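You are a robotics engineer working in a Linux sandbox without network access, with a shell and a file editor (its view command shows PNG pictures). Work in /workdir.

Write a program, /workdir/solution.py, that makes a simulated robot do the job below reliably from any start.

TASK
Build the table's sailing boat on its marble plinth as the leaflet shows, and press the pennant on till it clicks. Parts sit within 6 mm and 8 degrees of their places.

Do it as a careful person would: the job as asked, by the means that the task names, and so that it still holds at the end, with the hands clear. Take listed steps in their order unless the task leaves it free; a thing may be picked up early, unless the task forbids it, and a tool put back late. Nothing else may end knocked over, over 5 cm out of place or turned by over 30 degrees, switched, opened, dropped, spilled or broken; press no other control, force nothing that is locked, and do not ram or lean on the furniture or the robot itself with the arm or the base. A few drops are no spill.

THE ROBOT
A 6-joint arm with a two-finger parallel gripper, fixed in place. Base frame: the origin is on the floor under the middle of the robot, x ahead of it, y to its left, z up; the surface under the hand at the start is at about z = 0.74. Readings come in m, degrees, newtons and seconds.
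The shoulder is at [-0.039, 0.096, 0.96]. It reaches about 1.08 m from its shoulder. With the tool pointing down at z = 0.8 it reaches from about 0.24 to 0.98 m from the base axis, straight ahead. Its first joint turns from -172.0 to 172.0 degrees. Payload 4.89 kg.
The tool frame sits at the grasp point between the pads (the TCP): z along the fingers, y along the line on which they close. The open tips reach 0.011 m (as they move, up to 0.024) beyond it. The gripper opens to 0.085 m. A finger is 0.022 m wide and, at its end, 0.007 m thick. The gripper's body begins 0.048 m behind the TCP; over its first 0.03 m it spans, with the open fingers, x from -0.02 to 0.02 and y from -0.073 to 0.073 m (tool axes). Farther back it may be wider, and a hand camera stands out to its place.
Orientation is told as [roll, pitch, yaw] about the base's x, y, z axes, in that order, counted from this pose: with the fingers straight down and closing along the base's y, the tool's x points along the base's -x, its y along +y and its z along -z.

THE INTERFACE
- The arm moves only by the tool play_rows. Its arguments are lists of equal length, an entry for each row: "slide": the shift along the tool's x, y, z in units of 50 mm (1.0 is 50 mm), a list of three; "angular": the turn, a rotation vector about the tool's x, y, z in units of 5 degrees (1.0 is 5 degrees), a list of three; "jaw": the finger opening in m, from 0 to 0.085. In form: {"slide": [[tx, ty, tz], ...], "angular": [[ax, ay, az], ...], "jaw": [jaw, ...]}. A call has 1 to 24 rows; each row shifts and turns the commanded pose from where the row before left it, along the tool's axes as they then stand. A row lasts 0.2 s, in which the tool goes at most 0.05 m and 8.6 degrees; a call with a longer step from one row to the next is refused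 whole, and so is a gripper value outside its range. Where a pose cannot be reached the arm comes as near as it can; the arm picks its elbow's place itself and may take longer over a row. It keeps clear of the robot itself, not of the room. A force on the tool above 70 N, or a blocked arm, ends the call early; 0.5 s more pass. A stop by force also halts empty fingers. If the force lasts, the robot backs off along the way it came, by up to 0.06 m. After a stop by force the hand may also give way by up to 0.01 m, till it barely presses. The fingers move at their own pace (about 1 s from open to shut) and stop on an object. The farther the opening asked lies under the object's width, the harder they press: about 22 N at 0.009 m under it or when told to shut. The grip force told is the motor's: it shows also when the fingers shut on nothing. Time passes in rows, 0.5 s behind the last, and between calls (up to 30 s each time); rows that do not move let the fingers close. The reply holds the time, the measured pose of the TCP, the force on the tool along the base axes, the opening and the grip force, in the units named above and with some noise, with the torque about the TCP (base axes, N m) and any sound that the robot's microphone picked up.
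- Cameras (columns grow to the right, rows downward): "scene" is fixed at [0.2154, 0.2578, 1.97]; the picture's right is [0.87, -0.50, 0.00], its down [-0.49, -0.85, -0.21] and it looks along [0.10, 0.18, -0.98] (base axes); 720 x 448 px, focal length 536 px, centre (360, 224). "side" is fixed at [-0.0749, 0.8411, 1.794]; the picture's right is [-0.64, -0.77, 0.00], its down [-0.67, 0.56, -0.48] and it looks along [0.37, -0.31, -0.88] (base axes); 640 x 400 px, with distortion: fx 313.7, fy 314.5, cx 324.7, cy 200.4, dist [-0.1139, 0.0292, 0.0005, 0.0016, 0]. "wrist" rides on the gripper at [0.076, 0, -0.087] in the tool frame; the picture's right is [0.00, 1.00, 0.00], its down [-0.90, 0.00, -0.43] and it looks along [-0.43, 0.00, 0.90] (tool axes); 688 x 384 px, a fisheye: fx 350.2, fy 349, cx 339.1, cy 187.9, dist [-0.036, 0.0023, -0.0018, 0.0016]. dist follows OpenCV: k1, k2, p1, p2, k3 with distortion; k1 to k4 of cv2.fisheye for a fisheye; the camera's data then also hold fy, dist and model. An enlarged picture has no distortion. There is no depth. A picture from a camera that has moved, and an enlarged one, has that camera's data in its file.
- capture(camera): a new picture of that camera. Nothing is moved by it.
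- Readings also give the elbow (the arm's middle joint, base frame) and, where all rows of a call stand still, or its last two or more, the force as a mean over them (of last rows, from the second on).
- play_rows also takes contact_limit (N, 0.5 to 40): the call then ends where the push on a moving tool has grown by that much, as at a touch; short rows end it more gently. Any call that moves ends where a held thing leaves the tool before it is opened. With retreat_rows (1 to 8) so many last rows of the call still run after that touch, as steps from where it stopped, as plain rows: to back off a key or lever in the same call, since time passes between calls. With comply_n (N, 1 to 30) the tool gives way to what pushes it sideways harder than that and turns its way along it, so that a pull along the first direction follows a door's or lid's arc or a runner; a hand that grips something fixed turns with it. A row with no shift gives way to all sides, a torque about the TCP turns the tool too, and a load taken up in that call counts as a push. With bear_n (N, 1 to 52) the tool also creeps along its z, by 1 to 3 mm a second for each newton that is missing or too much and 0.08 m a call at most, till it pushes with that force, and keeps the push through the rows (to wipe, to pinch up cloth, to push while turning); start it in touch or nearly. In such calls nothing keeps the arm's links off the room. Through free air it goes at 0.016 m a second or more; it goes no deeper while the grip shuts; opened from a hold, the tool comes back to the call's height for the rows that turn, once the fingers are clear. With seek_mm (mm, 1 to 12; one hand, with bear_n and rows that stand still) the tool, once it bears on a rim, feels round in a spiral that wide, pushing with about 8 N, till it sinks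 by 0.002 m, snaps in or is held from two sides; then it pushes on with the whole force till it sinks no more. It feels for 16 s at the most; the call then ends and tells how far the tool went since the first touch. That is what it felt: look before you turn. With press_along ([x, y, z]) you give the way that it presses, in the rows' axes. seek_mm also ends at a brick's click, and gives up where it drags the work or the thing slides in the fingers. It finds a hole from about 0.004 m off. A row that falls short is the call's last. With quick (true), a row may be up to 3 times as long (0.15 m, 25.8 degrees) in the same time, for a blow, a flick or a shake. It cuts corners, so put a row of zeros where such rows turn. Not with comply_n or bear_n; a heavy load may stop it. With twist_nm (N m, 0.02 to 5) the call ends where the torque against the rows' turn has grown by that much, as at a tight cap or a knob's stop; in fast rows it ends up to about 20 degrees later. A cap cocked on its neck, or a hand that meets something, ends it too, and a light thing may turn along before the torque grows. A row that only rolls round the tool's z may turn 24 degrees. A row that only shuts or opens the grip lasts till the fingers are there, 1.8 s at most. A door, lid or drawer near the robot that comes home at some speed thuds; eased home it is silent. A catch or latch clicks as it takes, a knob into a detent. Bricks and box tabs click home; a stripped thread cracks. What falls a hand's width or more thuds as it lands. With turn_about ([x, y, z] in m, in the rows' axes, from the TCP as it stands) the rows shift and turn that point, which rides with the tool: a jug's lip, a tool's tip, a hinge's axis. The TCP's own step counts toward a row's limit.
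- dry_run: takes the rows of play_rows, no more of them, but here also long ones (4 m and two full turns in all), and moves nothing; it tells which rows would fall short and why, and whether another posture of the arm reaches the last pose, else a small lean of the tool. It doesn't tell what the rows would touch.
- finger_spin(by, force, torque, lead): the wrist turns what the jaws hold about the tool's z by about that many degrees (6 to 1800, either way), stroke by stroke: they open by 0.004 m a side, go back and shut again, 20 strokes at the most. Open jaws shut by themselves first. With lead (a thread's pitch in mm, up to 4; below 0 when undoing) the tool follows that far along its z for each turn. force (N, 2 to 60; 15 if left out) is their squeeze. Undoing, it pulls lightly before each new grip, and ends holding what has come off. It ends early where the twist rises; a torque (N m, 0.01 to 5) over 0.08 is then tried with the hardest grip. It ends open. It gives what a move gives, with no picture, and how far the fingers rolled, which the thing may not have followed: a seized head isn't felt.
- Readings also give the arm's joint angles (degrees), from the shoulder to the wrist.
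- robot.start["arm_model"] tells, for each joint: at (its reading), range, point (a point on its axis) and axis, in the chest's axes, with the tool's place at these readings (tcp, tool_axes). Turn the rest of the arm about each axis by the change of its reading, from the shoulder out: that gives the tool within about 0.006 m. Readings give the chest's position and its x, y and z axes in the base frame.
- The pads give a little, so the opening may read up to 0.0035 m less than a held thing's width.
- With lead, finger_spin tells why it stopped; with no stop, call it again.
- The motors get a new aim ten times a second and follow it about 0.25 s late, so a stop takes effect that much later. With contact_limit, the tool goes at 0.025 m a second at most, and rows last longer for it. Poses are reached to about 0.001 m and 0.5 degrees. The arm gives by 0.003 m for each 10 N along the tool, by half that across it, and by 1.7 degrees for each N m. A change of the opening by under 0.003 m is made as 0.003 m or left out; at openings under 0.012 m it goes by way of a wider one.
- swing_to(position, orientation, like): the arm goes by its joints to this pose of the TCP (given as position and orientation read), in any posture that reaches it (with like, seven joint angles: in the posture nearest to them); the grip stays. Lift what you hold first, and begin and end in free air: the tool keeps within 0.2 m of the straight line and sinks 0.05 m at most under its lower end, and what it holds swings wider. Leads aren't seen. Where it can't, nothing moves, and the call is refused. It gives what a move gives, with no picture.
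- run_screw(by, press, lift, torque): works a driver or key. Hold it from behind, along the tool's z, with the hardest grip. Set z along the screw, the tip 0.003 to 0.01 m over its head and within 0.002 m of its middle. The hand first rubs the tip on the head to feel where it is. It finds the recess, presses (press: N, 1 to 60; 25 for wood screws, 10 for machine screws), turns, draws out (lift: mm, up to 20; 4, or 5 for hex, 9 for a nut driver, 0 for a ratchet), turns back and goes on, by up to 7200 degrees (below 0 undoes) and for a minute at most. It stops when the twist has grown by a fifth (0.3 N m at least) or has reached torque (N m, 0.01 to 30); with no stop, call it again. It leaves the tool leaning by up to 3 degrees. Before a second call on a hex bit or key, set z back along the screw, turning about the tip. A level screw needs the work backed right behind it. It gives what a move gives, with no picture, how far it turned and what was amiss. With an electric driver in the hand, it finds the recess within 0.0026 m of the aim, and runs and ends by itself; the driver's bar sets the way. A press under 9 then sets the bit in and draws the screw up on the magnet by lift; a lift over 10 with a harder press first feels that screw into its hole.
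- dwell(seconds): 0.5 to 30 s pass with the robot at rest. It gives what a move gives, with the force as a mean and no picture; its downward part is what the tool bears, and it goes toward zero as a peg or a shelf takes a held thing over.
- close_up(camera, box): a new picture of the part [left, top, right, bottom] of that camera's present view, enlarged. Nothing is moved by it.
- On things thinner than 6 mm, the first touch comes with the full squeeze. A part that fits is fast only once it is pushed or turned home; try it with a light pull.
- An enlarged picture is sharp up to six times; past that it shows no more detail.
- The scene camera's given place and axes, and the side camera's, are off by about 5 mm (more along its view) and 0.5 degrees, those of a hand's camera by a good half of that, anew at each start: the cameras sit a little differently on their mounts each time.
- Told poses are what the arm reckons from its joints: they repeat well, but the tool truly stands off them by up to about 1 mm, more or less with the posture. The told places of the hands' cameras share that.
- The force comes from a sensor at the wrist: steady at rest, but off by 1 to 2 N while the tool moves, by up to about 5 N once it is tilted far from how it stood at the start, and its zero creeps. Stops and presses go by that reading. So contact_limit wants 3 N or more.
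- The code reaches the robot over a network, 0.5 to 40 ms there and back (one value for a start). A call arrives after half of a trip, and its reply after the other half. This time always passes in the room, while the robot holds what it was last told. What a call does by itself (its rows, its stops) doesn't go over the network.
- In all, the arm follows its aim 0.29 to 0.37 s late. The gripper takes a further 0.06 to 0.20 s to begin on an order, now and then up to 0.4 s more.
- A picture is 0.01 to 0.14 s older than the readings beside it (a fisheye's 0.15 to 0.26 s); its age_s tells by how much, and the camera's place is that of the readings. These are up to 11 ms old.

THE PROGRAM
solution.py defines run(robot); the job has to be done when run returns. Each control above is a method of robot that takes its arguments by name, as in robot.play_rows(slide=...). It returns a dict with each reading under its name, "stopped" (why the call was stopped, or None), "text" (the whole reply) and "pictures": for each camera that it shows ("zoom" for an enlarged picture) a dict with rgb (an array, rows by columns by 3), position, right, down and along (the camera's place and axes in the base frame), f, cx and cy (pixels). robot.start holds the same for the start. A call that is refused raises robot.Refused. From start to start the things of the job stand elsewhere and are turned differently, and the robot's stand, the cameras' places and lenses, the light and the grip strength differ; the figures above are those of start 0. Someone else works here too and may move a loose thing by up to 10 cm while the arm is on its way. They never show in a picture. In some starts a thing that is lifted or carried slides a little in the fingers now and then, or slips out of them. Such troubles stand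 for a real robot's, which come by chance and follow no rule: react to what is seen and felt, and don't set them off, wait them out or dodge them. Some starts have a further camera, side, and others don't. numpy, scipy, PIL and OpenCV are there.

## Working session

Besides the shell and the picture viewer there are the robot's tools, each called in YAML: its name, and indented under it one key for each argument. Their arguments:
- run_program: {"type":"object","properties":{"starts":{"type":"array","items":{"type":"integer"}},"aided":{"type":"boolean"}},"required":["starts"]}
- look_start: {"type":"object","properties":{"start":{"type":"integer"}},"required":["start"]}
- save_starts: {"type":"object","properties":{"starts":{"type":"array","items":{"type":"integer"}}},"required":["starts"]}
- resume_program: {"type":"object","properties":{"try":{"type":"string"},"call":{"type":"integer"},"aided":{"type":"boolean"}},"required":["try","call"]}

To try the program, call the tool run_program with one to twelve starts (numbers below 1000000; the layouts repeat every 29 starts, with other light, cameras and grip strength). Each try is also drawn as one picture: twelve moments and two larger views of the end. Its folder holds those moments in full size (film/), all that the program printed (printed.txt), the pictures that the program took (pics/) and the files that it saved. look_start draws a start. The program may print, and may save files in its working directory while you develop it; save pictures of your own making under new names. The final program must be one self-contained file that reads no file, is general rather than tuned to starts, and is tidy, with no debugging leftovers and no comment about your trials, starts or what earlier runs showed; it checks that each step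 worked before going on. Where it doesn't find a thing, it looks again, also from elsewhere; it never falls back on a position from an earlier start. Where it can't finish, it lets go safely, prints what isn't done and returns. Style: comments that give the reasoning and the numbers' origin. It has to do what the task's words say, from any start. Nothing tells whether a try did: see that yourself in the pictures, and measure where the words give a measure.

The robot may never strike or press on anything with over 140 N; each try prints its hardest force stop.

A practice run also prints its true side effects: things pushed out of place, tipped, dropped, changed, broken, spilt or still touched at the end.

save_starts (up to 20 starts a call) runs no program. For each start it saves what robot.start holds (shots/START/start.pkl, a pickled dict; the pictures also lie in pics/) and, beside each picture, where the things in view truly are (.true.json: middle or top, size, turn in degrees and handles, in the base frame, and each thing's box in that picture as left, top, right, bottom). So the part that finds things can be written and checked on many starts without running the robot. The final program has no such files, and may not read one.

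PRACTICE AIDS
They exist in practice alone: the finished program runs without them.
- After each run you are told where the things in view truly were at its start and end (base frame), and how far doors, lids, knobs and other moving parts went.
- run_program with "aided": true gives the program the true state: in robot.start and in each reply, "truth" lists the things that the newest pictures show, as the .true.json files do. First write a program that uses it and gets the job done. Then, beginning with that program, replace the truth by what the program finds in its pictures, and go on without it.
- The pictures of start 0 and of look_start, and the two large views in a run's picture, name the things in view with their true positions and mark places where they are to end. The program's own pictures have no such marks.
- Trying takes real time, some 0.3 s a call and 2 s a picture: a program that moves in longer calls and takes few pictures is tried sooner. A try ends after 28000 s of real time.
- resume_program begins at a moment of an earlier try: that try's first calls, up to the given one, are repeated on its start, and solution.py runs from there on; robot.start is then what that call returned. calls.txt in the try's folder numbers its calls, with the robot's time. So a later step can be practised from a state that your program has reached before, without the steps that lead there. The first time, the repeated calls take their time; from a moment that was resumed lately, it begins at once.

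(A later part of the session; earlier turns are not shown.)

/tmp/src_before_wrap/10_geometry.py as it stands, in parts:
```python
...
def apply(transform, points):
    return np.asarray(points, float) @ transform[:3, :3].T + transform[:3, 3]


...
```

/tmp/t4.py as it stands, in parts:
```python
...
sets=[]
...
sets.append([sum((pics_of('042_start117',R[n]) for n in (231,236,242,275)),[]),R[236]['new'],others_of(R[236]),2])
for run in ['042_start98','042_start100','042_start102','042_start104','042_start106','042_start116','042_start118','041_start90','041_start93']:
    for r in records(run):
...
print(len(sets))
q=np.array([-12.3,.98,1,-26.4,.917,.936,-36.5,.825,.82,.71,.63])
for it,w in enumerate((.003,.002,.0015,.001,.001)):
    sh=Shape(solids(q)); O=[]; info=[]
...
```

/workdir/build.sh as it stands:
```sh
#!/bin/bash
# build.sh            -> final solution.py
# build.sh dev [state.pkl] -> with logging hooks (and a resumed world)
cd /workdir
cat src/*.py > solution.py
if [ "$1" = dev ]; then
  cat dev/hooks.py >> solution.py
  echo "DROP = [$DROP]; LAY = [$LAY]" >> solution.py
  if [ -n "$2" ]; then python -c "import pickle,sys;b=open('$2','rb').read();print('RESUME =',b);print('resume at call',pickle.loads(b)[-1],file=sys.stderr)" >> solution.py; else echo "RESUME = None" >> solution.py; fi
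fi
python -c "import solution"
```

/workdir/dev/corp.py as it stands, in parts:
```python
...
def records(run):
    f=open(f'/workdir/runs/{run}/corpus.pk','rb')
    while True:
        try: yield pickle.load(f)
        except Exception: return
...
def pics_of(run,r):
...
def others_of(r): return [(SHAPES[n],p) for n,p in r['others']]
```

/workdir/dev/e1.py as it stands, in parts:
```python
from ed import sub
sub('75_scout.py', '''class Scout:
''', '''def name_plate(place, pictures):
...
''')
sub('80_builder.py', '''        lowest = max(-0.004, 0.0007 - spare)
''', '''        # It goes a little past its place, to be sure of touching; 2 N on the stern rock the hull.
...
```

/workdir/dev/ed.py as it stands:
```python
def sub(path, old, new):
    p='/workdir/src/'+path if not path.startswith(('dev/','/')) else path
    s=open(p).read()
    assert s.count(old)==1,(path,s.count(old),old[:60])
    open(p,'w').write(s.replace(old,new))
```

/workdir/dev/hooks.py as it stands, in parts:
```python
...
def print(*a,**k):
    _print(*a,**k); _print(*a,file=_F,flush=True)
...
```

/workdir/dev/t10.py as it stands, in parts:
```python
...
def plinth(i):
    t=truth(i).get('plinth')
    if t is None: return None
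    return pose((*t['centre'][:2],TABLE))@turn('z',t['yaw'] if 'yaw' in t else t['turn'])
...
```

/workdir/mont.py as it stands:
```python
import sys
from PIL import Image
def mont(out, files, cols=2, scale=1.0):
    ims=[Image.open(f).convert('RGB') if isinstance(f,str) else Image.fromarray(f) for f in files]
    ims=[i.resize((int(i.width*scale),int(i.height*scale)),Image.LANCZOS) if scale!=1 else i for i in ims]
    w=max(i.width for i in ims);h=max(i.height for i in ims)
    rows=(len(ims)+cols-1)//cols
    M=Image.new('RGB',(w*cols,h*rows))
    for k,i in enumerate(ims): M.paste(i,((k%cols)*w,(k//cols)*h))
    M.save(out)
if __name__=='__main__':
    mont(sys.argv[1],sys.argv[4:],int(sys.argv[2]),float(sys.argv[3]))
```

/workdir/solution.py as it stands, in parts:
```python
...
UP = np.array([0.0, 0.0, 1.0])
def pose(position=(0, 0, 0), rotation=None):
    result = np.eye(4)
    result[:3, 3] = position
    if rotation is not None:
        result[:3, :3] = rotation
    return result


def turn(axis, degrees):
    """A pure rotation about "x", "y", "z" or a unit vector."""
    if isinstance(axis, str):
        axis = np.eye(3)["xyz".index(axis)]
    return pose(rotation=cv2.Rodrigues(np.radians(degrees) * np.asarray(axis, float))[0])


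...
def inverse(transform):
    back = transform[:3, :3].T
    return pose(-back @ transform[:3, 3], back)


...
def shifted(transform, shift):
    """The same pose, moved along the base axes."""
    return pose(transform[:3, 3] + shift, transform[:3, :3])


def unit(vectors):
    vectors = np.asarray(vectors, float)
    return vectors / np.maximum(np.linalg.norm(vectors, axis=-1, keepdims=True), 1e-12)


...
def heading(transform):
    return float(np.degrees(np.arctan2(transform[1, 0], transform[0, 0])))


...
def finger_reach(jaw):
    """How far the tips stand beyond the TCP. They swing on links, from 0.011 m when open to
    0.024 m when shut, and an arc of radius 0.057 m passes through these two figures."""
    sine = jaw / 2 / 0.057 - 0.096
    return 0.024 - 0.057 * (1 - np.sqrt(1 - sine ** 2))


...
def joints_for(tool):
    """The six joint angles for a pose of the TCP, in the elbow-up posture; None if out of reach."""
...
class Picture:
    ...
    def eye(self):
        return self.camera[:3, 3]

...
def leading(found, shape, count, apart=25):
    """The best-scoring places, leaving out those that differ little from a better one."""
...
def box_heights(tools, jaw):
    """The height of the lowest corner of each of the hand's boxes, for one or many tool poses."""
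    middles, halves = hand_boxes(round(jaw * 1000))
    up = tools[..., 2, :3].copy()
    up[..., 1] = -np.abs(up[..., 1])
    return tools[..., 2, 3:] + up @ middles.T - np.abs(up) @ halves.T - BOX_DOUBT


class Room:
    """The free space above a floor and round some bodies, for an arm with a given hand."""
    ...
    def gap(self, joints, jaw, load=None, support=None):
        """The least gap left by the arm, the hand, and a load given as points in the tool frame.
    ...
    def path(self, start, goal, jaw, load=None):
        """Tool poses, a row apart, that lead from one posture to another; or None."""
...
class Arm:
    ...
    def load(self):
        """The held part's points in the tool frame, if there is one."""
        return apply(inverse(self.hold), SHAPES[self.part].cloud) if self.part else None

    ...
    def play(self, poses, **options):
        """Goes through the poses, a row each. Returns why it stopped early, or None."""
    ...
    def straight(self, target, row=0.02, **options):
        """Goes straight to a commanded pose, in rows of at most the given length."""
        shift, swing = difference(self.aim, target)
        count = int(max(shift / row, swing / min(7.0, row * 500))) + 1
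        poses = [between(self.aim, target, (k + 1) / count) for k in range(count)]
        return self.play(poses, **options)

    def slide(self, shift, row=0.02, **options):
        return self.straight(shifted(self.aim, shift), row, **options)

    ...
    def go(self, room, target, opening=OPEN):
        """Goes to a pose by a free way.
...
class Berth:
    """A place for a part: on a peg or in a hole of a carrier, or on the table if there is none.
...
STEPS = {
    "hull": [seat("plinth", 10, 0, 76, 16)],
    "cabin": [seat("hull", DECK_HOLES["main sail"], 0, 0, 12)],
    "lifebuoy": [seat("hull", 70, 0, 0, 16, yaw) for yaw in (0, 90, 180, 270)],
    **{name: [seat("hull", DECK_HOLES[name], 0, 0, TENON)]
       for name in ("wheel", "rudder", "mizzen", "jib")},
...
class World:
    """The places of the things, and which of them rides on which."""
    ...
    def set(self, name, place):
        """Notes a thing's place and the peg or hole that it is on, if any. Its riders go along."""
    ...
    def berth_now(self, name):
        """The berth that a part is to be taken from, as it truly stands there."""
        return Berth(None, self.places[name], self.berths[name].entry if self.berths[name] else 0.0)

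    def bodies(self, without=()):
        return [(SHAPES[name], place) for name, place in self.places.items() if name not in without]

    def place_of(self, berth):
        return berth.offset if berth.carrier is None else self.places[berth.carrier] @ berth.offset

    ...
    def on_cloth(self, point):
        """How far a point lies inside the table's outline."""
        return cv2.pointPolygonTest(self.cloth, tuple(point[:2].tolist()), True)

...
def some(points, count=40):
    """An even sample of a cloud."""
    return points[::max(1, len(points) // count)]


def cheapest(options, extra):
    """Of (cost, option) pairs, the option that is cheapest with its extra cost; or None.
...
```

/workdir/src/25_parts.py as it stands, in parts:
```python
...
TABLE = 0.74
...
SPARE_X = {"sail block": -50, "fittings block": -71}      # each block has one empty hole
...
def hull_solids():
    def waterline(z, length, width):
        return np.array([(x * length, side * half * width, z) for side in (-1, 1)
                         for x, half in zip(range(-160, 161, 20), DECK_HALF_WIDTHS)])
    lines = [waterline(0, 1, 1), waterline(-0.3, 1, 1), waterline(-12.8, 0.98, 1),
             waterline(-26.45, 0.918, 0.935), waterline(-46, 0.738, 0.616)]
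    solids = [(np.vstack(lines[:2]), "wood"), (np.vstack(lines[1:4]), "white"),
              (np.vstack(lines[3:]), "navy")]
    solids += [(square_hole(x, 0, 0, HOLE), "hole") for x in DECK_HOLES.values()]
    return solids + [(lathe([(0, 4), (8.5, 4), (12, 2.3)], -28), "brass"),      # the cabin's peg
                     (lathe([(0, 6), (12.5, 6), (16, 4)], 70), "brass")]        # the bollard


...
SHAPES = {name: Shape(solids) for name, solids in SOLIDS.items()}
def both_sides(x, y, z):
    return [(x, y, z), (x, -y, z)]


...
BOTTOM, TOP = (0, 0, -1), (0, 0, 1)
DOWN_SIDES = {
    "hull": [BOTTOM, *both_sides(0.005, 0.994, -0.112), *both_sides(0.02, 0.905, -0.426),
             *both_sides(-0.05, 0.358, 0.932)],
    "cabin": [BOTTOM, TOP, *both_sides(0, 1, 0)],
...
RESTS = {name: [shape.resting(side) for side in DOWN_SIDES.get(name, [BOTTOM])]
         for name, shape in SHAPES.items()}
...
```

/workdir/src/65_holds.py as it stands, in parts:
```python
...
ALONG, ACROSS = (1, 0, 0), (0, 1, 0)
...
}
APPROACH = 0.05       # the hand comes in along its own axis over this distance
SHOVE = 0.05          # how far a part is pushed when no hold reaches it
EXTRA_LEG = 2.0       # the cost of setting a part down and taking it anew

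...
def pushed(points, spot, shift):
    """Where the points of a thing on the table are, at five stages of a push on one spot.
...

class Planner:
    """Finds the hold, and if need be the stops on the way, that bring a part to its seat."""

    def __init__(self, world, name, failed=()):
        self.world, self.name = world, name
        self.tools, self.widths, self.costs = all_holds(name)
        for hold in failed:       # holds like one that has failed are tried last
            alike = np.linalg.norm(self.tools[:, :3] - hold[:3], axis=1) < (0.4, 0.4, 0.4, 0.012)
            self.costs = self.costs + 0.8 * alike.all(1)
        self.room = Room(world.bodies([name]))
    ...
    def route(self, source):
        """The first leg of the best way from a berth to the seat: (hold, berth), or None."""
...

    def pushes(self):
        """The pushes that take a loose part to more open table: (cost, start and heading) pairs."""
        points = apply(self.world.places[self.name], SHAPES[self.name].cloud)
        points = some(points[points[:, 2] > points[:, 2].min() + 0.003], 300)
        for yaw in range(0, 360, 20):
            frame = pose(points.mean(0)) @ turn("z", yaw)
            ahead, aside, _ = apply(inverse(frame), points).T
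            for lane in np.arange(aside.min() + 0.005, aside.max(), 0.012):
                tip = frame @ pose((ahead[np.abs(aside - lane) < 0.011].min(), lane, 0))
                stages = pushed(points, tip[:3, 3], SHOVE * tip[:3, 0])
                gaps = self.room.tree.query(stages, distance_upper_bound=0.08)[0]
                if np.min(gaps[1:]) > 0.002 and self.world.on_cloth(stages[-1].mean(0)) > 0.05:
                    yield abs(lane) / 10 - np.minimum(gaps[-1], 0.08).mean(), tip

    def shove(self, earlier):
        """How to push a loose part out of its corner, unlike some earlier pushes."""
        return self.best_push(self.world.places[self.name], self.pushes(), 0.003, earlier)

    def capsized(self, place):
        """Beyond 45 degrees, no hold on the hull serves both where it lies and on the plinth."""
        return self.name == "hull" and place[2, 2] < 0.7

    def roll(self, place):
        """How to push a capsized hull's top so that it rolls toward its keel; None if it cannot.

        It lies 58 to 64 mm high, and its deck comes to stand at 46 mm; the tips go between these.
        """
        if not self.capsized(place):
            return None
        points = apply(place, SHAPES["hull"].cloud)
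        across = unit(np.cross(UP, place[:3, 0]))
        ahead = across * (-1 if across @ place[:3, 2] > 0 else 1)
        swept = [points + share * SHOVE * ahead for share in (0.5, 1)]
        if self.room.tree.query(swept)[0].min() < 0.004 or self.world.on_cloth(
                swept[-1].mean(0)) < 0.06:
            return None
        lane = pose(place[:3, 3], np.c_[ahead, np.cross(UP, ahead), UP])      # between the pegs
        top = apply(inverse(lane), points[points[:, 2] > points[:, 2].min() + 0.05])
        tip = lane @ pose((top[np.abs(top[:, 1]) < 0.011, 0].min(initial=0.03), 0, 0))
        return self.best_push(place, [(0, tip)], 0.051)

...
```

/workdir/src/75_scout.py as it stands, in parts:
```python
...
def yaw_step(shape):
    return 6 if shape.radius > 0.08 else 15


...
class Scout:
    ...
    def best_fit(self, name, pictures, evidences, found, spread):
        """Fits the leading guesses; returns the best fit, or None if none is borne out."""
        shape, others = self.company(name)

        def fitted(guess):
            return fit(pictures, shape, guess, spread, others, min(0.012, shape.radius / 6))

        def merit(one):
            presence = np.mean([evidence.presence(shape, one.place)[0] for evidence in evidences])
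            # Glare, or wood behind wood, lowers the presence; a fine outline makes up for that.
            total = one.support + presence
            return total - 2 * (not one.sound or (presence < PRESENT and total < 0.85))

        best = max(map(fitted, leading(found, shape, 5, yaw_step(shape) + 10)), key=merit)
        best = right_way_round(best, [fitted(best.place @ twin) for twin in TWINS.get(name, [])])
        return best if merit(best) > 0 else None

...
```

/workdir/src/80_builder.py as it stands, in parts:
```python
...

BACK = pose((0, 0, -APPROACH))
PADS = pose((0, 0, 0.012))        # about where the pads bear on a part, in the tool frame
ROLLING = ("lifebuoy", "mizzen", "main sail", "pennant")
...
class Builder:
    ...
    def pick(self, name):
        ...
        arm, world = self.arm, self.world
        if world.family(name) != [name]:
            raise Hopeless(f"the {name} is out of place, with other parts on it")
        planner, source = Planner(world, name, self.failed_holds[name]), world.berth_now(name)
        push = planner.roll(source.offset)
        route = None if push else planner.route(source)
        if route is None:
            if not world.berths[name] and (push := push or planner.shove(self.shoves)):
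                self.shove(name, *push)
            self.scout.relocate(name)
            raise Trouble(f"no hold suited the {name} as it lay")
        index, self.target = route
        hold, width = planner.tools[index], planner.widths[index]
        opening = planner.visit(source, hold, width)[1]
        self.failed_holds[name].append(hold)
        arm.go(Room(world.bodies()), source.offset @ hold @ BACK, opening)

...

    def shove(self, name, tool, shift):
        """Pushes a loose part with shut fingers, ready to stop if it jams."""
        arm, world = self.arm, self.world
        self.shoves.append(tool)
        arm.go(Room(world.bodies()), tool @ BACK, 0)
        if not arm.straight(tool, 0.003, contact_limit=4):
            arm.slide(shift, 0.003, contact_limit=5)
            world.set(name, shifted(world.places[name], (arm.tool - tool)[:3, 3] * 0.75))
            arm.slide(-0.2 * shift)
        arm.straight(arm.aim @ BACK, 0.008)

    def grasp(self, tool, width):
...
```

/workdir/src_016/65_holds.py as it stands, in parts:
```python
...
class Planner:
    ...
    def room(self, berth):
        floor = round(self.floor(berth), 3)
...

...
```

View /workdir/runs/043_start117/film.png

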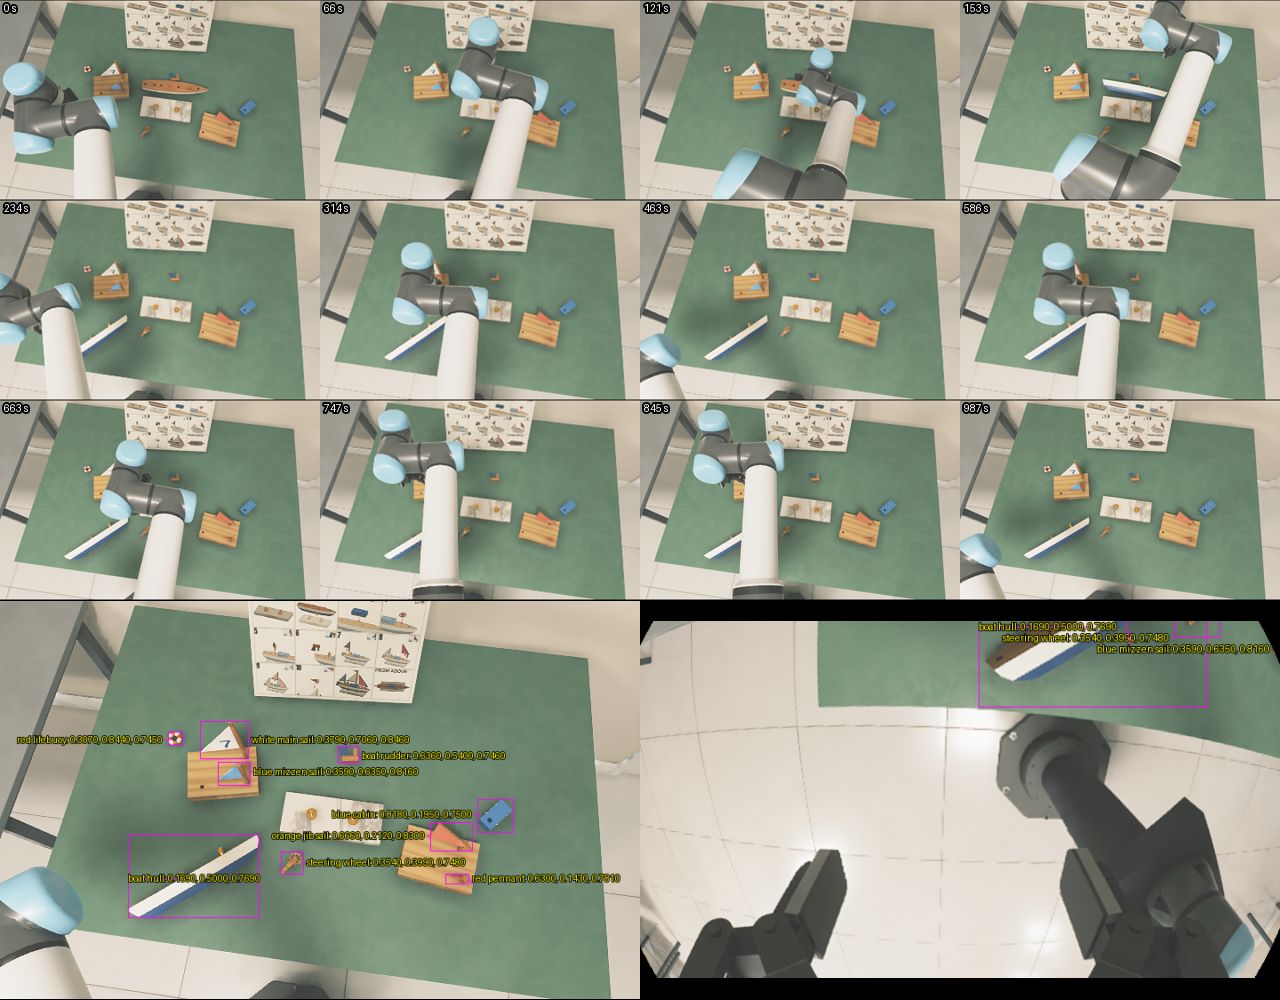

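```bash
cd /workdir/dev && cat > /tmp/t8.py <<'EOF'
from corp import *
np.set_printoptions(precision=3,suppress=True,linewidth=160)
for r in records('043_start117'):
    if r['name']=='hull' and r['n'] in (10,31,45): print(r['n'],r['new'][2],r['truth'].get('tilt'),apply(r['new'],SHAPES['hull'].corners)[:,2].min())
EOF
PYTHONPATH=.:$PYTHONPATH python /tmp/t8.py; grep -a "q=0\.[789]" ../runs/043_start117/log.txt | cut -c1-150 | head -20; cd ..; python mont.py /tmp/m.jpg 1 1 runs/043_start117/f031_hull.jpg runs/043_start117/f045_hull.jpg
```

```text
10 [-0.002 -0.994  0.109  0.769] 83 0.7390321942413965
31 [-0.004 -0.951  0.31   0.774] 71 0.7397024962955401
45 [-0.    -0.951  0.309  0.774] 71 0.7403086107169792
[ 60   151]     fit#3 hull q=0.88 d=0.14 moved [ 3.89  0.51 -0.33] [-0.37  0.28 -0.01] err [ 0.54 -0.18  0.06]
[ 65   159]   fit#8 hull q=0.89 d=0.41 moved [ 0.7  -0.11 -0.28] [-0.2  -0.04  0.06] err [ 0.78 -0.91  0.19]
[ 82   183]   fit#9 hull q=0.82 d=0.17 moved [0.78 1.31 0.08] [-0.13 -0.05  0.23] err [ 1.1  -0.01  0.07]
[ 99   206]    fit#10 hull q=0.88 d=0.29 moved [0.5  0.96 0.1 ] [-0.17  0.39 -0.19] err [ 0.51 -0.16 -0.38]
[130   273]      fit#31 hull q=0.83 d=0.19 moved [ 7.67  4.61 -4.92] [ 3.32 -7.2  -5.04] err [ 0.43 -0.39 -0.  ]
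[152   318]     fit#45 hull q=0.84 d=0.67 moved [ 17.83 -13.03  14.91] [-17.77   8.32  13.49] err [-0.44 -0.59  0.67]
[161   341]      fit#57 hull q=0.83 d=0.28 moved [ 4.05  7.78 -7.95] [ 3.36 -6.93 -5.14] err [ 0.25 -0.6  -0.02]
[192   409]      fit#79 hull q=0.82 d=0.22 moved [ 4.22  7.84 -7.81] [ 3.41 -6.61 -5.2 ] err [ 0.56  0.22 -0.09]
[223   477]      fit#104 hull q=0.82 d=0.18 moved [-1.48  7.81 -7.78] [ 5.41 -6.12 -8.44] err [ 0.58 -0.   -0.02]
[254   545]      fit#126 hull q=0.81 d=0.22 moved [ 3.53  7.56 -8.28] [ 3.39 -6.18 -5.37] err [ 0.23 -0.24  0.18]
[285   613]      fit#150 hull q=0.81 d=0.21 moved [ 4.02  7.84 -8.18] [ 3.45 -5.79 -5.46] err [ 0.7  -0.43 -0.14]
[307   658]     fit#162 hull q=0.90 d=0.19 moved [  4.34  18.85 -14.14] [ 3.38 -5.4  -5.77] err [1.23 0.25 0.03]
[307   658]     fit#163 hull q=0.91 d=0.18 moved [ 4.45 -5.9  -1.26] [24.76 -3.59  5.4 ] err [1.2  0.25 0.01]
[328   702]     fit#173 hull q=0.90 d=0.13 moved [ 2.89  5.88 -5.85] [ 9.91 -6.27 -9.65] err [ 0.42 -0.05  0.4 ]
[328   702]     fit#174 hull q=0.90 d=0.13 moved [ 1.01 13.03 -7.6 ] [ -8.55  -5.34 -13.75] err [ 0.43 -0.06  0.4 ]
[328   702]     fit#175 hull q=0.88 d=0.33 moved [13.4  -5.61 -5.27] [ 1.82 -0.12 11.68] err [ 0.25 -0.03  0.42]
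[328   702]     fit#176 hull q=0.89 d=0.16 moved [ 8.06 -7.41 -5.54] [24.81 -2.6   5.45] err [ 0.37 -0.05  0.4 ]
[349   748]     fit#183 hull q=0.89 d=0.13 moved [ 0.66  6.24 -0.85] [  7.99   0.01 -13.09] err [ 0.69 -0.3   0.25]
[349   748]     fit#184 hull q=0.89 d=0.13 moved [ 8.41 -6.4  -5.52] [ 1.71  0.31 11.58] err [ 0.63 -0.29  0.26]
[349   748]     fit#186 hull q=0.89 d=0.14 moved [ 8.51 -6.61 -6.09] [24.77 -2.14  5.44] err [ 0.6  -0.29  0.26]
```

View /tmp/m.jpg

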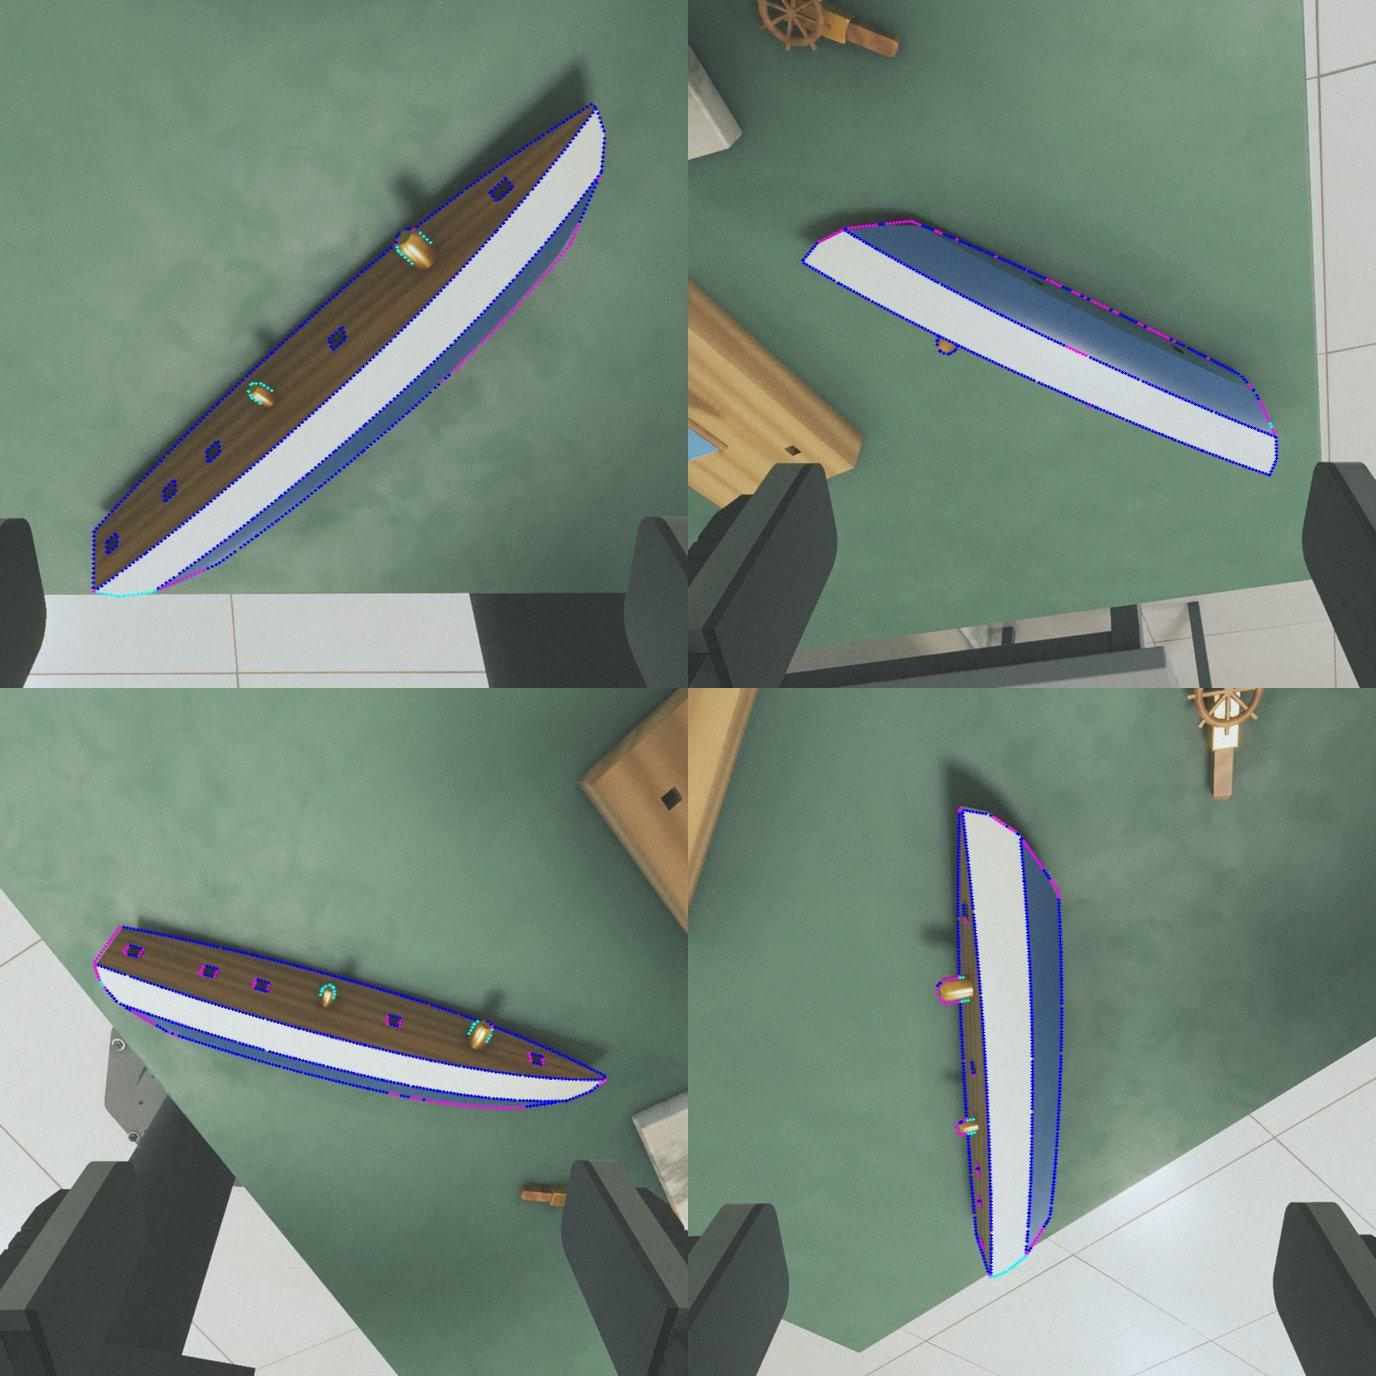

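```bash
cd /workdir/dev && python - <<'EOF'
s=open('/tmp/t4.py').read()
s=s.replace("for run in [","R2={r['n']:r for r in records('043_start117')}\nfor n in (3,9,10,31,162,173,183): sets.append([pics_of('043_start117',R2[n]),R2[n]['new'],others_of(R2[n]),2])\nfor run in [",1)
s=s.replace("q=np.array([-12.3,.98,1,-26.4,.917,.936,-36.5,.825,.82,.71,.63])","q=np.array([-12.8,.98,1,-26.45,.918,.935,-36,.84,.825,.713,.62])").replace("(.003,.002,.0015,.001,.001)","(.0015,.0015,.0011,.0011)")
open('/tmp/t4.py','w').write(s)
EOF
PYTHONPATH=.:$PYTHONPATH python /tmp/t4.py
```

```text
18
['0.73/0.34', '0.93/0.26', '0.91/0.10', '0.79/0.13', '0.89/0.30', '0.85/0.19', '0.91/0.30', '0.91/0.16', '0.92/0.27', '0.74/0.27', '0.77/0.21', '0.74/0.25', '0.76/0.23', '0.74/0.24', '0.79/0.21', '0.74/0.25', '0.79/0.18', '0.74/0.21']
0 [-12.627   0.98    1.001 -26.523   0.917   0.935 -38.164   0.814   0.79    0.71    0.611]
['0.72/0.33', '0.92/0.39', '0.91/0.11', '0.79/0.26', '0.89/0.29', '0.87/0.18', '0.91/0.30', '0.92/0.36', '0.93/0.24', '0.74/0.28', '0.77/0.20', '0.75/0.24', '0.76/0.22', '0.75/0.24', '0.79/0.21', '0.74/0.28', '0.79/0.17', '0.74/0.20']
1 [-12.572   0.981   1.001 -26.523   0.917   0.935 -38.239   0.812   0.788   0.709   0.61 ]
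['0.72/0.34', '0.92/0.39', '0.90/0.11', '0.78/0.20', '0.89/0.28', '0.87/0.19', '0.91/0.35', '0.92/0.37', '0.93/0.24', '0.74/0.28', '0.77/0.21', '0.75/0.24', '0.76/0.22', '0.75/0.23', '0.79/0.21', '0.73/0.29', '0.79/0.17', '0.74/0.20']
2 [-12.568   0.981   1.001 -26.524   0.917   0.935 -38.203   0.812   0.788   0.709   0.61 ]
['0.72/0.33', '0.92/0.39', '0.90/0.11', '0.79/0.22', '0.89/0.29', '0.87/0.19', '0.91/0.36', '0.92/0.38', '0.93/0.24', '0.74/0.29', '0.77/0.21', '0.75/0.24', '0.76/0.22', '0.75/0.23', '0.79/0.21', '0.73/0.29', '0.79/0.17', '0.74/0.20']
3 [-12.567   0.981   1.001 -26.524   0.917   0.935 -38.178   0.812   0.789   0.709   0.61 ]
old ['0.73/0.34', '0.92/0.30', '0.88/0.13', '0.78/0.25', '0.88/0.29', '0.83/0.19', '0.86/0.38', '0.90/0.15', '0.91/0.26', '0.74/0.29', '0.77/0.21', '0.75/0.25', '0.76/0.23', '0.75/0.24', '0.79/0.22', '0.73/0.27', '0.79/0.18', '0.75/0.20']
[-0.005 -0.994  0.11   0.77 ] [ 0.052  0.357 -0.933  0.752]
```

```bash
cd /workdir/dev && cat > /tmp/e4.py <<'EOF'
from ed import sub
sub('25_parts.py', '''             waterline(-26.45, 0.918, 0.935), waterline(-46, 0.738, 0.616)]
''', '''             waterline(-26.5, 0.917, 0.935), waterline(-36.5, 0.832, 0.82),
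             waterline(-46, 0.712, 0.615)]
''')
sub('25_parts.py', '''    "hull": [BOTTOM, *both_sides(0.005, 0.994, -0.112), *both_sides(0.02, 0.905, -0.426),
''', '''    "hull": [BOTTOM, *both_sides(0, 0.994, -0.11), *both_sides(0, 0.951, -0.31),
''')
sub('75_scout.py', '''        best = max(map(fitted, leading(found, shape, 5, yaw_step(shape) + 10)), key=merit)
''', '''        apart = 10 if name == "hull" else 25      # two of the hull's rests differ by 12 degrees
        best = max(map(fitted, leading(found, shape, 5, apart)), key=merit)
''')
s=open('/workdir/src/65_holds.py').read()
a=s.index('    def pushes(self):')
s=s[:a]+'''    def pushes(self):
        """The pushes that take a loose part to more open table: (cost, start and heading) pairs."""
        points = apply(self.world.places[self.name], SHAPES[self.name].cloud)
        flat = points[:, 2].min()
        points = some(points[points[:, 2] > flat + 0.003], 300)
        for yaw in range(0, 360, 20):
            frame = pose((*points.mean(0)[:2], flat + 0.003)) @ turn("z", yaw)
            ahead, aside, _ = apply(inverse(frame), points).T
            for lane in np.arange(aside.min() + 0.005, aside.max(), 0.012):
                tip = frame @ pose((ahead[np.abs(aside - lane) < 0.011].min(), lane, 0))
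                stages = pushed(points, tip[:3, 3], SHOVE * tip[:3, 0])
                gaps = self.room.tree.query(stages, distance_upper_bound=0.08)[0]
                if np.min(gaps[1:]) > 0.002 and self.world.on_cloth(stages[-1].mean(0)) > 0.05:
                    yield abs(lane) / 10 - np.minimum(gaps[-1], 0.08).mean(), tip

    def shove(self, earlier):
        """How to push a loose part out of its corner, unlike some earlier pushes."""
        way = np.outer(np.arange(0, SHOVE - 0.005, 0.004), ALONG)
        return self.best_push(self.world.places[self.name], self.pushes(), way, earlier)

    def capsized(self, place):
        """Beyond 45 degrees, no hold on the hull serves both where it lies and on the plinth."""
        return self.name == "hull" and place[2, 2] < 0.7

    def roll(self, place):
        """How to roll a capsized hull toward its keel by a push near its top; None if it cannot.

        The pads would jam if they had to slide on it, so the tips go the way of the spot they meet.
        """
        if not self.capsized(place):
            return None
        across = unit(np.cross(UP, place[:3, 0]))
        ahead = across * (-1 if across @ place[:3, 2] > 0 else 1)
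        lane = pose(place[:3, 3], np.c_[ahead, np.cross(UP, ahead), UP])      # between the pegs
        points = apply(inverse(lane) @ place, SHAPES["hull"].cloud)
        top = points[(points[:, 2] > points[:, 2].max() - 0.012) & (np.abs(points[:, 1]) < 0.011)]
        if len(top) == 0:
            return None
        spot, moves = np.array([top[:, 0].min(), 0, top[:, 2].min()]), list(rolled(points))
        swept = np.array([apply(lane @ move, some(points, 300)) for move in moves[3::4]])
        if (self.room.tree.query(swept)[0].min() < 0.004
                or self.world.on_cloth(swept[-1].mean(0)) < 0.06):
            return None
        way = np.array([apply(move, spot) - spot for move in moves[:12]]) * (1, 1, 1.2)
        return self.best_push(place, [(0, lane @ pose(spot))], way)

    def best_push(self, place, pushes, way, earlier=()):
        """The tool poses for the best of some pushes with shut fingers; or None.

        `way` tells how the tips are to go on from their first touch, with x ahead and z up.
        """
        whole = Room([*self.world.bodies([self.name]), (SHAPES[self.name], place)])
        support = self.support(Berth(None, place))
        way = np.vstack([np.outer(np.arange(-0.016, 0, 0.004), ALONG), way])
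        attitudes = list(product((0, -30, 30, -55, 55), (0, -25, 25, -50), range(0, 360, 90)))
        options = []
        for cost, tip in pushes:
            shifts = way @ tip[:3, :3].T
            for roll, lean, spin in attitudes:
                tool = tip @ turn("x", 180 + roll) @ turn("y", lean) @ turn("z", spin)
                tool = tool @ pose((0, 0, -finger_reach(0)))
                tool = shifted(tool, (tip[2, 3] - box_heights(tool, 0).min()) * UP)
                tried = sum(np.linalg.norm((tool - other)[:3, 3] + shifts[0]) < 0.02
                            for other in earlier)
                options.append((cost + (abs(roll) + abs(lean)) / 6000 + 0.03 * tried,
                                (tool, shifts)))

        def blocked(option):
            tools = [shifted(option[0], shift) for shift in option[1]]
            checks = [(whole, tools[0] @ pose((0, 0, -back))) for back in (0, 0.02, APPROACH)]
            checks += [(self.room, tool) for tool in (*tools[:4:-4], tools[-4] @ BACK)]
            free = all((joints := joints_for(one)) is not None
                       and room.gap(joints, 0, support=support) > 0.002 for room, one in checks)
            return 0 if free else np.inf

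        best = cheapest(options, blocked)
        return best and [shifted(best[0], shift) for shift in best[1]]


'''
s=s.replace('''class Planner:
''','''def rolled(points):
    """The moves, 5 degrees apart, of a thing that rolls along x for a quarter turn, not slipping."""
    move = np.eye(4)
    for _ in range(18):
        yield move
        now = apply(move, points)
        foot = now[np.argmin(now[:, 2] - 0.04 * now[:, 0])]       # the lowest point in mid-step
        move = pose(foot) @ turn("y", 5) @ pose(-foot) @ move


class Planner:
''')
s=s.replace('''APPROACH = 0.05       # the hand comes in along its own axis over this distance
''','''APPROACH = 0.05       # the hand comes in along its own axis over this distance
BACK = pose((0, 0, -APPROACH))
''')
open('/workdir/src/65_holds.py','w').write(s)
sub('80_builder.py','''BACK = pose((0, 0, -APPROACH))
''','')
sub('80_builder.py','self.shove(name, *push)','self.shove(name, push)')
sub('80_builder.py', '''    def shove(self, name, tool, shift):
        """Pushes a loose part with shut fingers, ready to stop if it jams."""
        arm, world = self.arm, self.world
        self.shoves.append(tool)
        arm.go(Room(world.bodies()), tool @ BACK, 0)
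        if not arm.straight(tool, 0.003, contact_limit=4):
            arm.slide(shift, 0.003, contact_limit=5)
            world.set(name, shifted(world.places[name], (arm.tool - tool)[:3, 3] * 0.75))
            arm.slide(-0.2 * shift)
        arm.straight(arm.aim @ BACK, 0.008)
''', '''    def shove(self, name, tools):
        """Pushes a loose part along with shut fingers, ready to stop if it jams."""
        arm, world = self.arm, self.world
        self.shoves.append(tools[0])
        arm.go(Room(world.bodies()), tools[0] @ BACK, 0)
        if not arm.straight(tools[0], 0.003, contact_limit=4):
            arm.play(tools[1:], contact_limit=5)
            gone = (arm.tool - tools[0])[:3, 3] * (1, 1, 0)
            world.set(name, shifted(world.places[name], 0.75 * gone))
            arm.slide(-0.2 * gone)
        arm.straight(arm.aim @ BACK, 0.008)
''')
EOF
PYTHONPATH=.:$PYTHONPATH python /tmp/e4.py && cd .. && ./build.sh && awk 'length>100' src/*.py; cat > /tmp/t1.py <<'EOF'
import sys,pickle,time
sys.path.insert(0,'/workdir')
from solution import *
np.set_printoptions(precision=0,suppress=True,linewidth=200)
places,cloth,*_=pickle.load(open('/workdir/runs/042_start117/state_survey.pkl','rb'))
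w=World(); w.cloth=cloth
for n in ['leaflet','plinth',*SPARE_X,*STEPS]: w.set(n,places[n])
h=places['hull']
for k,rest in enumerate(RESTS['hull']):
  for p in (pose((.17,.5,TABLE))@rest, pose((*h[:2,3],TABLE))@turn('z',heading(h))@rest):
    w.set('hull',p)
    t=time.time(); P=Planner(w,'hull'); r=P.roll(p)
    print(k,round(p[2,2],2),'roll',r is not None,round(time.time()-t,2))
    if r:
        tips=np.array([apply(x,(0,0,finger_reach(0))) for x in r]); print(apply(inverse(p),tips[4])*1000); print(((tips-(*tips[0,:2],TABLE))*1000).T[1:])
    else:
        t=time.time(); r=P.route(w.berth_now('hull'))
        print('   route',None if r is None else (P.widths[r[0]],r[1].carrier,w.place_of(r[1])[:3,3]*1000,round(w.place_of(r[1])[2,2],2)),round(time.time()-t,2))
        if r is None: 
            t=time.time(); r=P.shove([]); print('   shove',r and (r[0][:3,3]*1000,r[-1][:3,3]*1000),time.time()-t)
EOF
python /tmp/t1.py
```

```text
    """The moves, 5 degrees apart, of a thing that rolls along x for a quarter turn, not slipping."""
0 1.0 roll False 0.35
   route (np.float64(0.058), 'plinth', array([506., 420., 816.]), np.float64(1.0)) 1.23
0 1.0 roll False 0.01
   route (np.float64(0.058), 'plinth', array([506., 420., 816.]), np.float64(1.0)) 0.01
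1 0.11 roll True 0.02
[  0. -17.  -0.]
[[  0.  -4.  -8. -12. -16. -20. -24. -29. -33. -38. -43. -48. -53. -58. -63. -68.]
 [ 47.  47.  47.  47.  47.  49.  51.  53.  55.  56.  58.  59.  60.  61.  61.  60.]]
1 0.11 roll False 0.01
   route (np.float64(0.046), None, array([168., 524., 770.]), np.float64(0.11)) 1.06
2 0.11 roll True 0.02
[ 0. 18. -0.]
[[ 0.  4.  8. 12. 16. 20. 25. 29. 34. 38. 43. 48. 53. 58. 63. 68.]
 [48. 48. 48. 48. 48. 50. 52. 54. 55. 57. 58. 60. 61. 61. 61. 60.]]
2 0.11 roll False 0.01
   route (np.float64(0.046), None, array([168., 494., 770.]), np.float64(0.11)) 1.01
3 0.31 roll True 0.02
[  0. -18.  -1.]
[[  0.  -4.  -8. -12. -16. -21. -25. -30. -35. -40. -45. -50. -55. -60. -65. -70.]
 [ 51.  51.  51.  51.  51.  53.  55.  56.  57.  59.  59.  59.  59.  58.  56.  54.]]
3 0.31 roll False 0.01
   route (np.float64(0.046), None, array([168., 524., 770.]), np.float64(0.11)) 0.93
4 0.31 roll True 0.02
[ 0. 16. -0.]
[[ 0.  4.  8. 12. 16. 20. 25. 30. 34. 39. 44. 49. 54. 59. 64. 69.]
 [50. 50. 50. 50. 50. 52. 53. 55. 56. 58. 58. 59. 59. 58. 57. 55.]]
4 0.31 roll False 0.01
   route (np.float64(0.046), None, array([168., 494., 770.]), np.float64(0.11)) 1.0
5 -0.93 roll True 0.02
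[  2. -25. -32.]
[[  0.  -4.  -8. -12. -15. -20. -25. -30. -35. -40. -46. -51. -57. -62. -67. -73.]
 [ 54.  54.  54.  54.  54.  57.  60.  62.  64.  65.  66.  67.  67.  66.  65.  63.]]
5 -0.93 roll False 0.01
   route None 1.58
   shove (array([446., 572., 767.]), array([503., 551., 767.])) 1.7095203399658203
6 -0.93 roll True 0.02
[  2.  25. -32.]
[[ 0.  4.  8. 12. 15. 20. 25. 30. 35. 41. 46. 51. 57. 62. 68. 73.]
 [54. 54. 54. 54. 54. 57. 60. 62. 64. 66. 66. 67. 67. 66. 65. 63.]]
6 -0.93 roll False 0.01
   route None 1.32
   shove (array([690., 322., 769.]), array([660., 374., 769.])) 1.9935462474822998
```

```bash
cd /workdir/dev && cat > /tmp/e5.py <<'EOF'
from ed import sub
sub('65_holds.py','''    """The moves, 5 degrees apart, of a thing that rolls along x for a quarter turn, not slipping."""''','''    """The moves, 5 degrees apart, of a thing that rolls a quarter turn along x."""''')
sub('65_holds.py','np.arange(0, SHOVE - 0.005, 0.004)','np.arange(0, SHOVE, 0.004)')
sub('65_holds.py','''        way = np.array([apply(move, spot) - spot for move in moves[:12]]) * (1, 1, 1.2)
''','''        # From its side it tips after 50 degrees. Rising a little too fast does no harm.
        way = np.array([apply(move, spot) - spot for move in moves[:13]]) * (1, 1, 1.2)
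''')
sub('65_holds.py','''        way = np.vstack([np.outer(np.arange(-0.016, 0, 0.004), ALONG), way])
''','''        # A run-up of 8 mm; the tips touch with a side that is 9 mm off their middle.
        way = np.vstack([np.outer((-0.008, -0.004), ALONG), way]) - (0.009, 0, 0)
''')
sub('65_holds.py','tools[:4:-4]','tools[:2:-4]')
EOF
PYTHONPATH=.:$PYTHONPATH python /tmp/e5.py && cd .. && ./build.sh && awk 'length>100' src/*.py; python /tmp/t1.py | head -12; ./build.sh dev runs/042_start117/state_survey.pkl
```

```text
0 1.0 roll False 0.36
   route (np.float64(0.058), 'plinth', array([506., 420., 816.]), np.float64(1.0)) 1.23
0 1.0 roll False 0.0
   route (np.float64(0.058), 'plinth', array([506., 420., 816.]), np.float64(1.0)) 0.01
1 0.11 roll True 0.02
[  0. -21.   1.]
[[  0.  -4.  -8. -12. -16. -21. -25. -30. -35. -40. -45. -50. -55. -60. -65.]
 [ 47.  47.  47.  49.  51.  53.  55.  56.  58.  59.  60.  61.  61.  60.  59.]]
1 0.11 roll False 0.01
   route (np.float64(0.046), None, array([168., 524., 770.]), np.float64(0.11)) 0.97
2 0.11 roll True 0.02
[ 0. 21.  1.]resume at call 41
```

resume_program:
  try: "042_start117"
  call: 64
  aided: true

```text
start 117: the program ran to its end; ended at 1353 s after 730 calls; force stops 0; side effects: none; picture: runs/044_start117/film.png
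truly, at the start (base frame, m): boat hull middle [0.595, 0.483, 0.771], turned -43.0 degrees; blue cabin middle [0.818, 0.195, 0.75], turned -177.0 degrees; red lifebuoy middle [0.307, 0.844, 0.745], turned 47.0 degrees; steering wheel middle [0.354, 0.399, 0.748], turned 8.0 degrees; boat rudder middle [0.636, 0.54, 0.746], turned -39.0 degrees; blue mizzen sail middle [0.359, 0.635, 0.816], turned -32.0 degrees; orange jib sail middle [0.666, 0.212, 0.83], turned -53.0 degrees; white main sail middle [0.379, 0.706, 0.846], turned -32.0 degrees; red pennant middle [0.63, 0.143, 0.781], turned -53.0 degrees; sail block middle [0.353, 0.681, 0.755], turned -32.0 degrees
truly, at the end (base frame, m): boat hull middle [0.506, 0.42, 0.801], turned -45.0 degrees; blue cabin middle [0.501, 0.425, 0.826], turned -45.0 degrees; red lifebuoy middle [0.556, 0.37, 0.822], turned -135.0 degrees; steering wheel middle [0.456, 0.47, 0.825], turned -45.0 degrees; boat rudder middle [0.39, 0.536, 0.81], turned -45.0 degrees; blue mizzen sail middle [0.413, 0.514, 0.861], turned -45.0 degrees; orange jib sail middle [0.563, 0.364, 0.876], turned -45.0 degrees; white main sail middle [0.481, 0.445, 0.892], turned -45.0 degrees; red pennant middle [0.5, 0.427, 0.991], turned -45.0 degrees
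Trying again, as the hull was not as it had been seen.
Trying again, as no hold suited the hull as it lay.
Trying again, as the lifebuoy needs another hold.
Trying again, as the rudder has slipped out of the fingers.
Trying again, as no hold suited the rudder as it lay.
Trying again, as no hold suited the rudder as it lay.
Trying again, as no hold suited the rudder as it lay.
Trying again, as no hold suited the rudder as it lay.
Trying again, as no hold suited the rudder as it lay.
Trying again, as no hold suited the rudder as it lay.
Trying again, as the rudder has slipped out of the fingers.
The boat is built, and its pennant has clicked.
```

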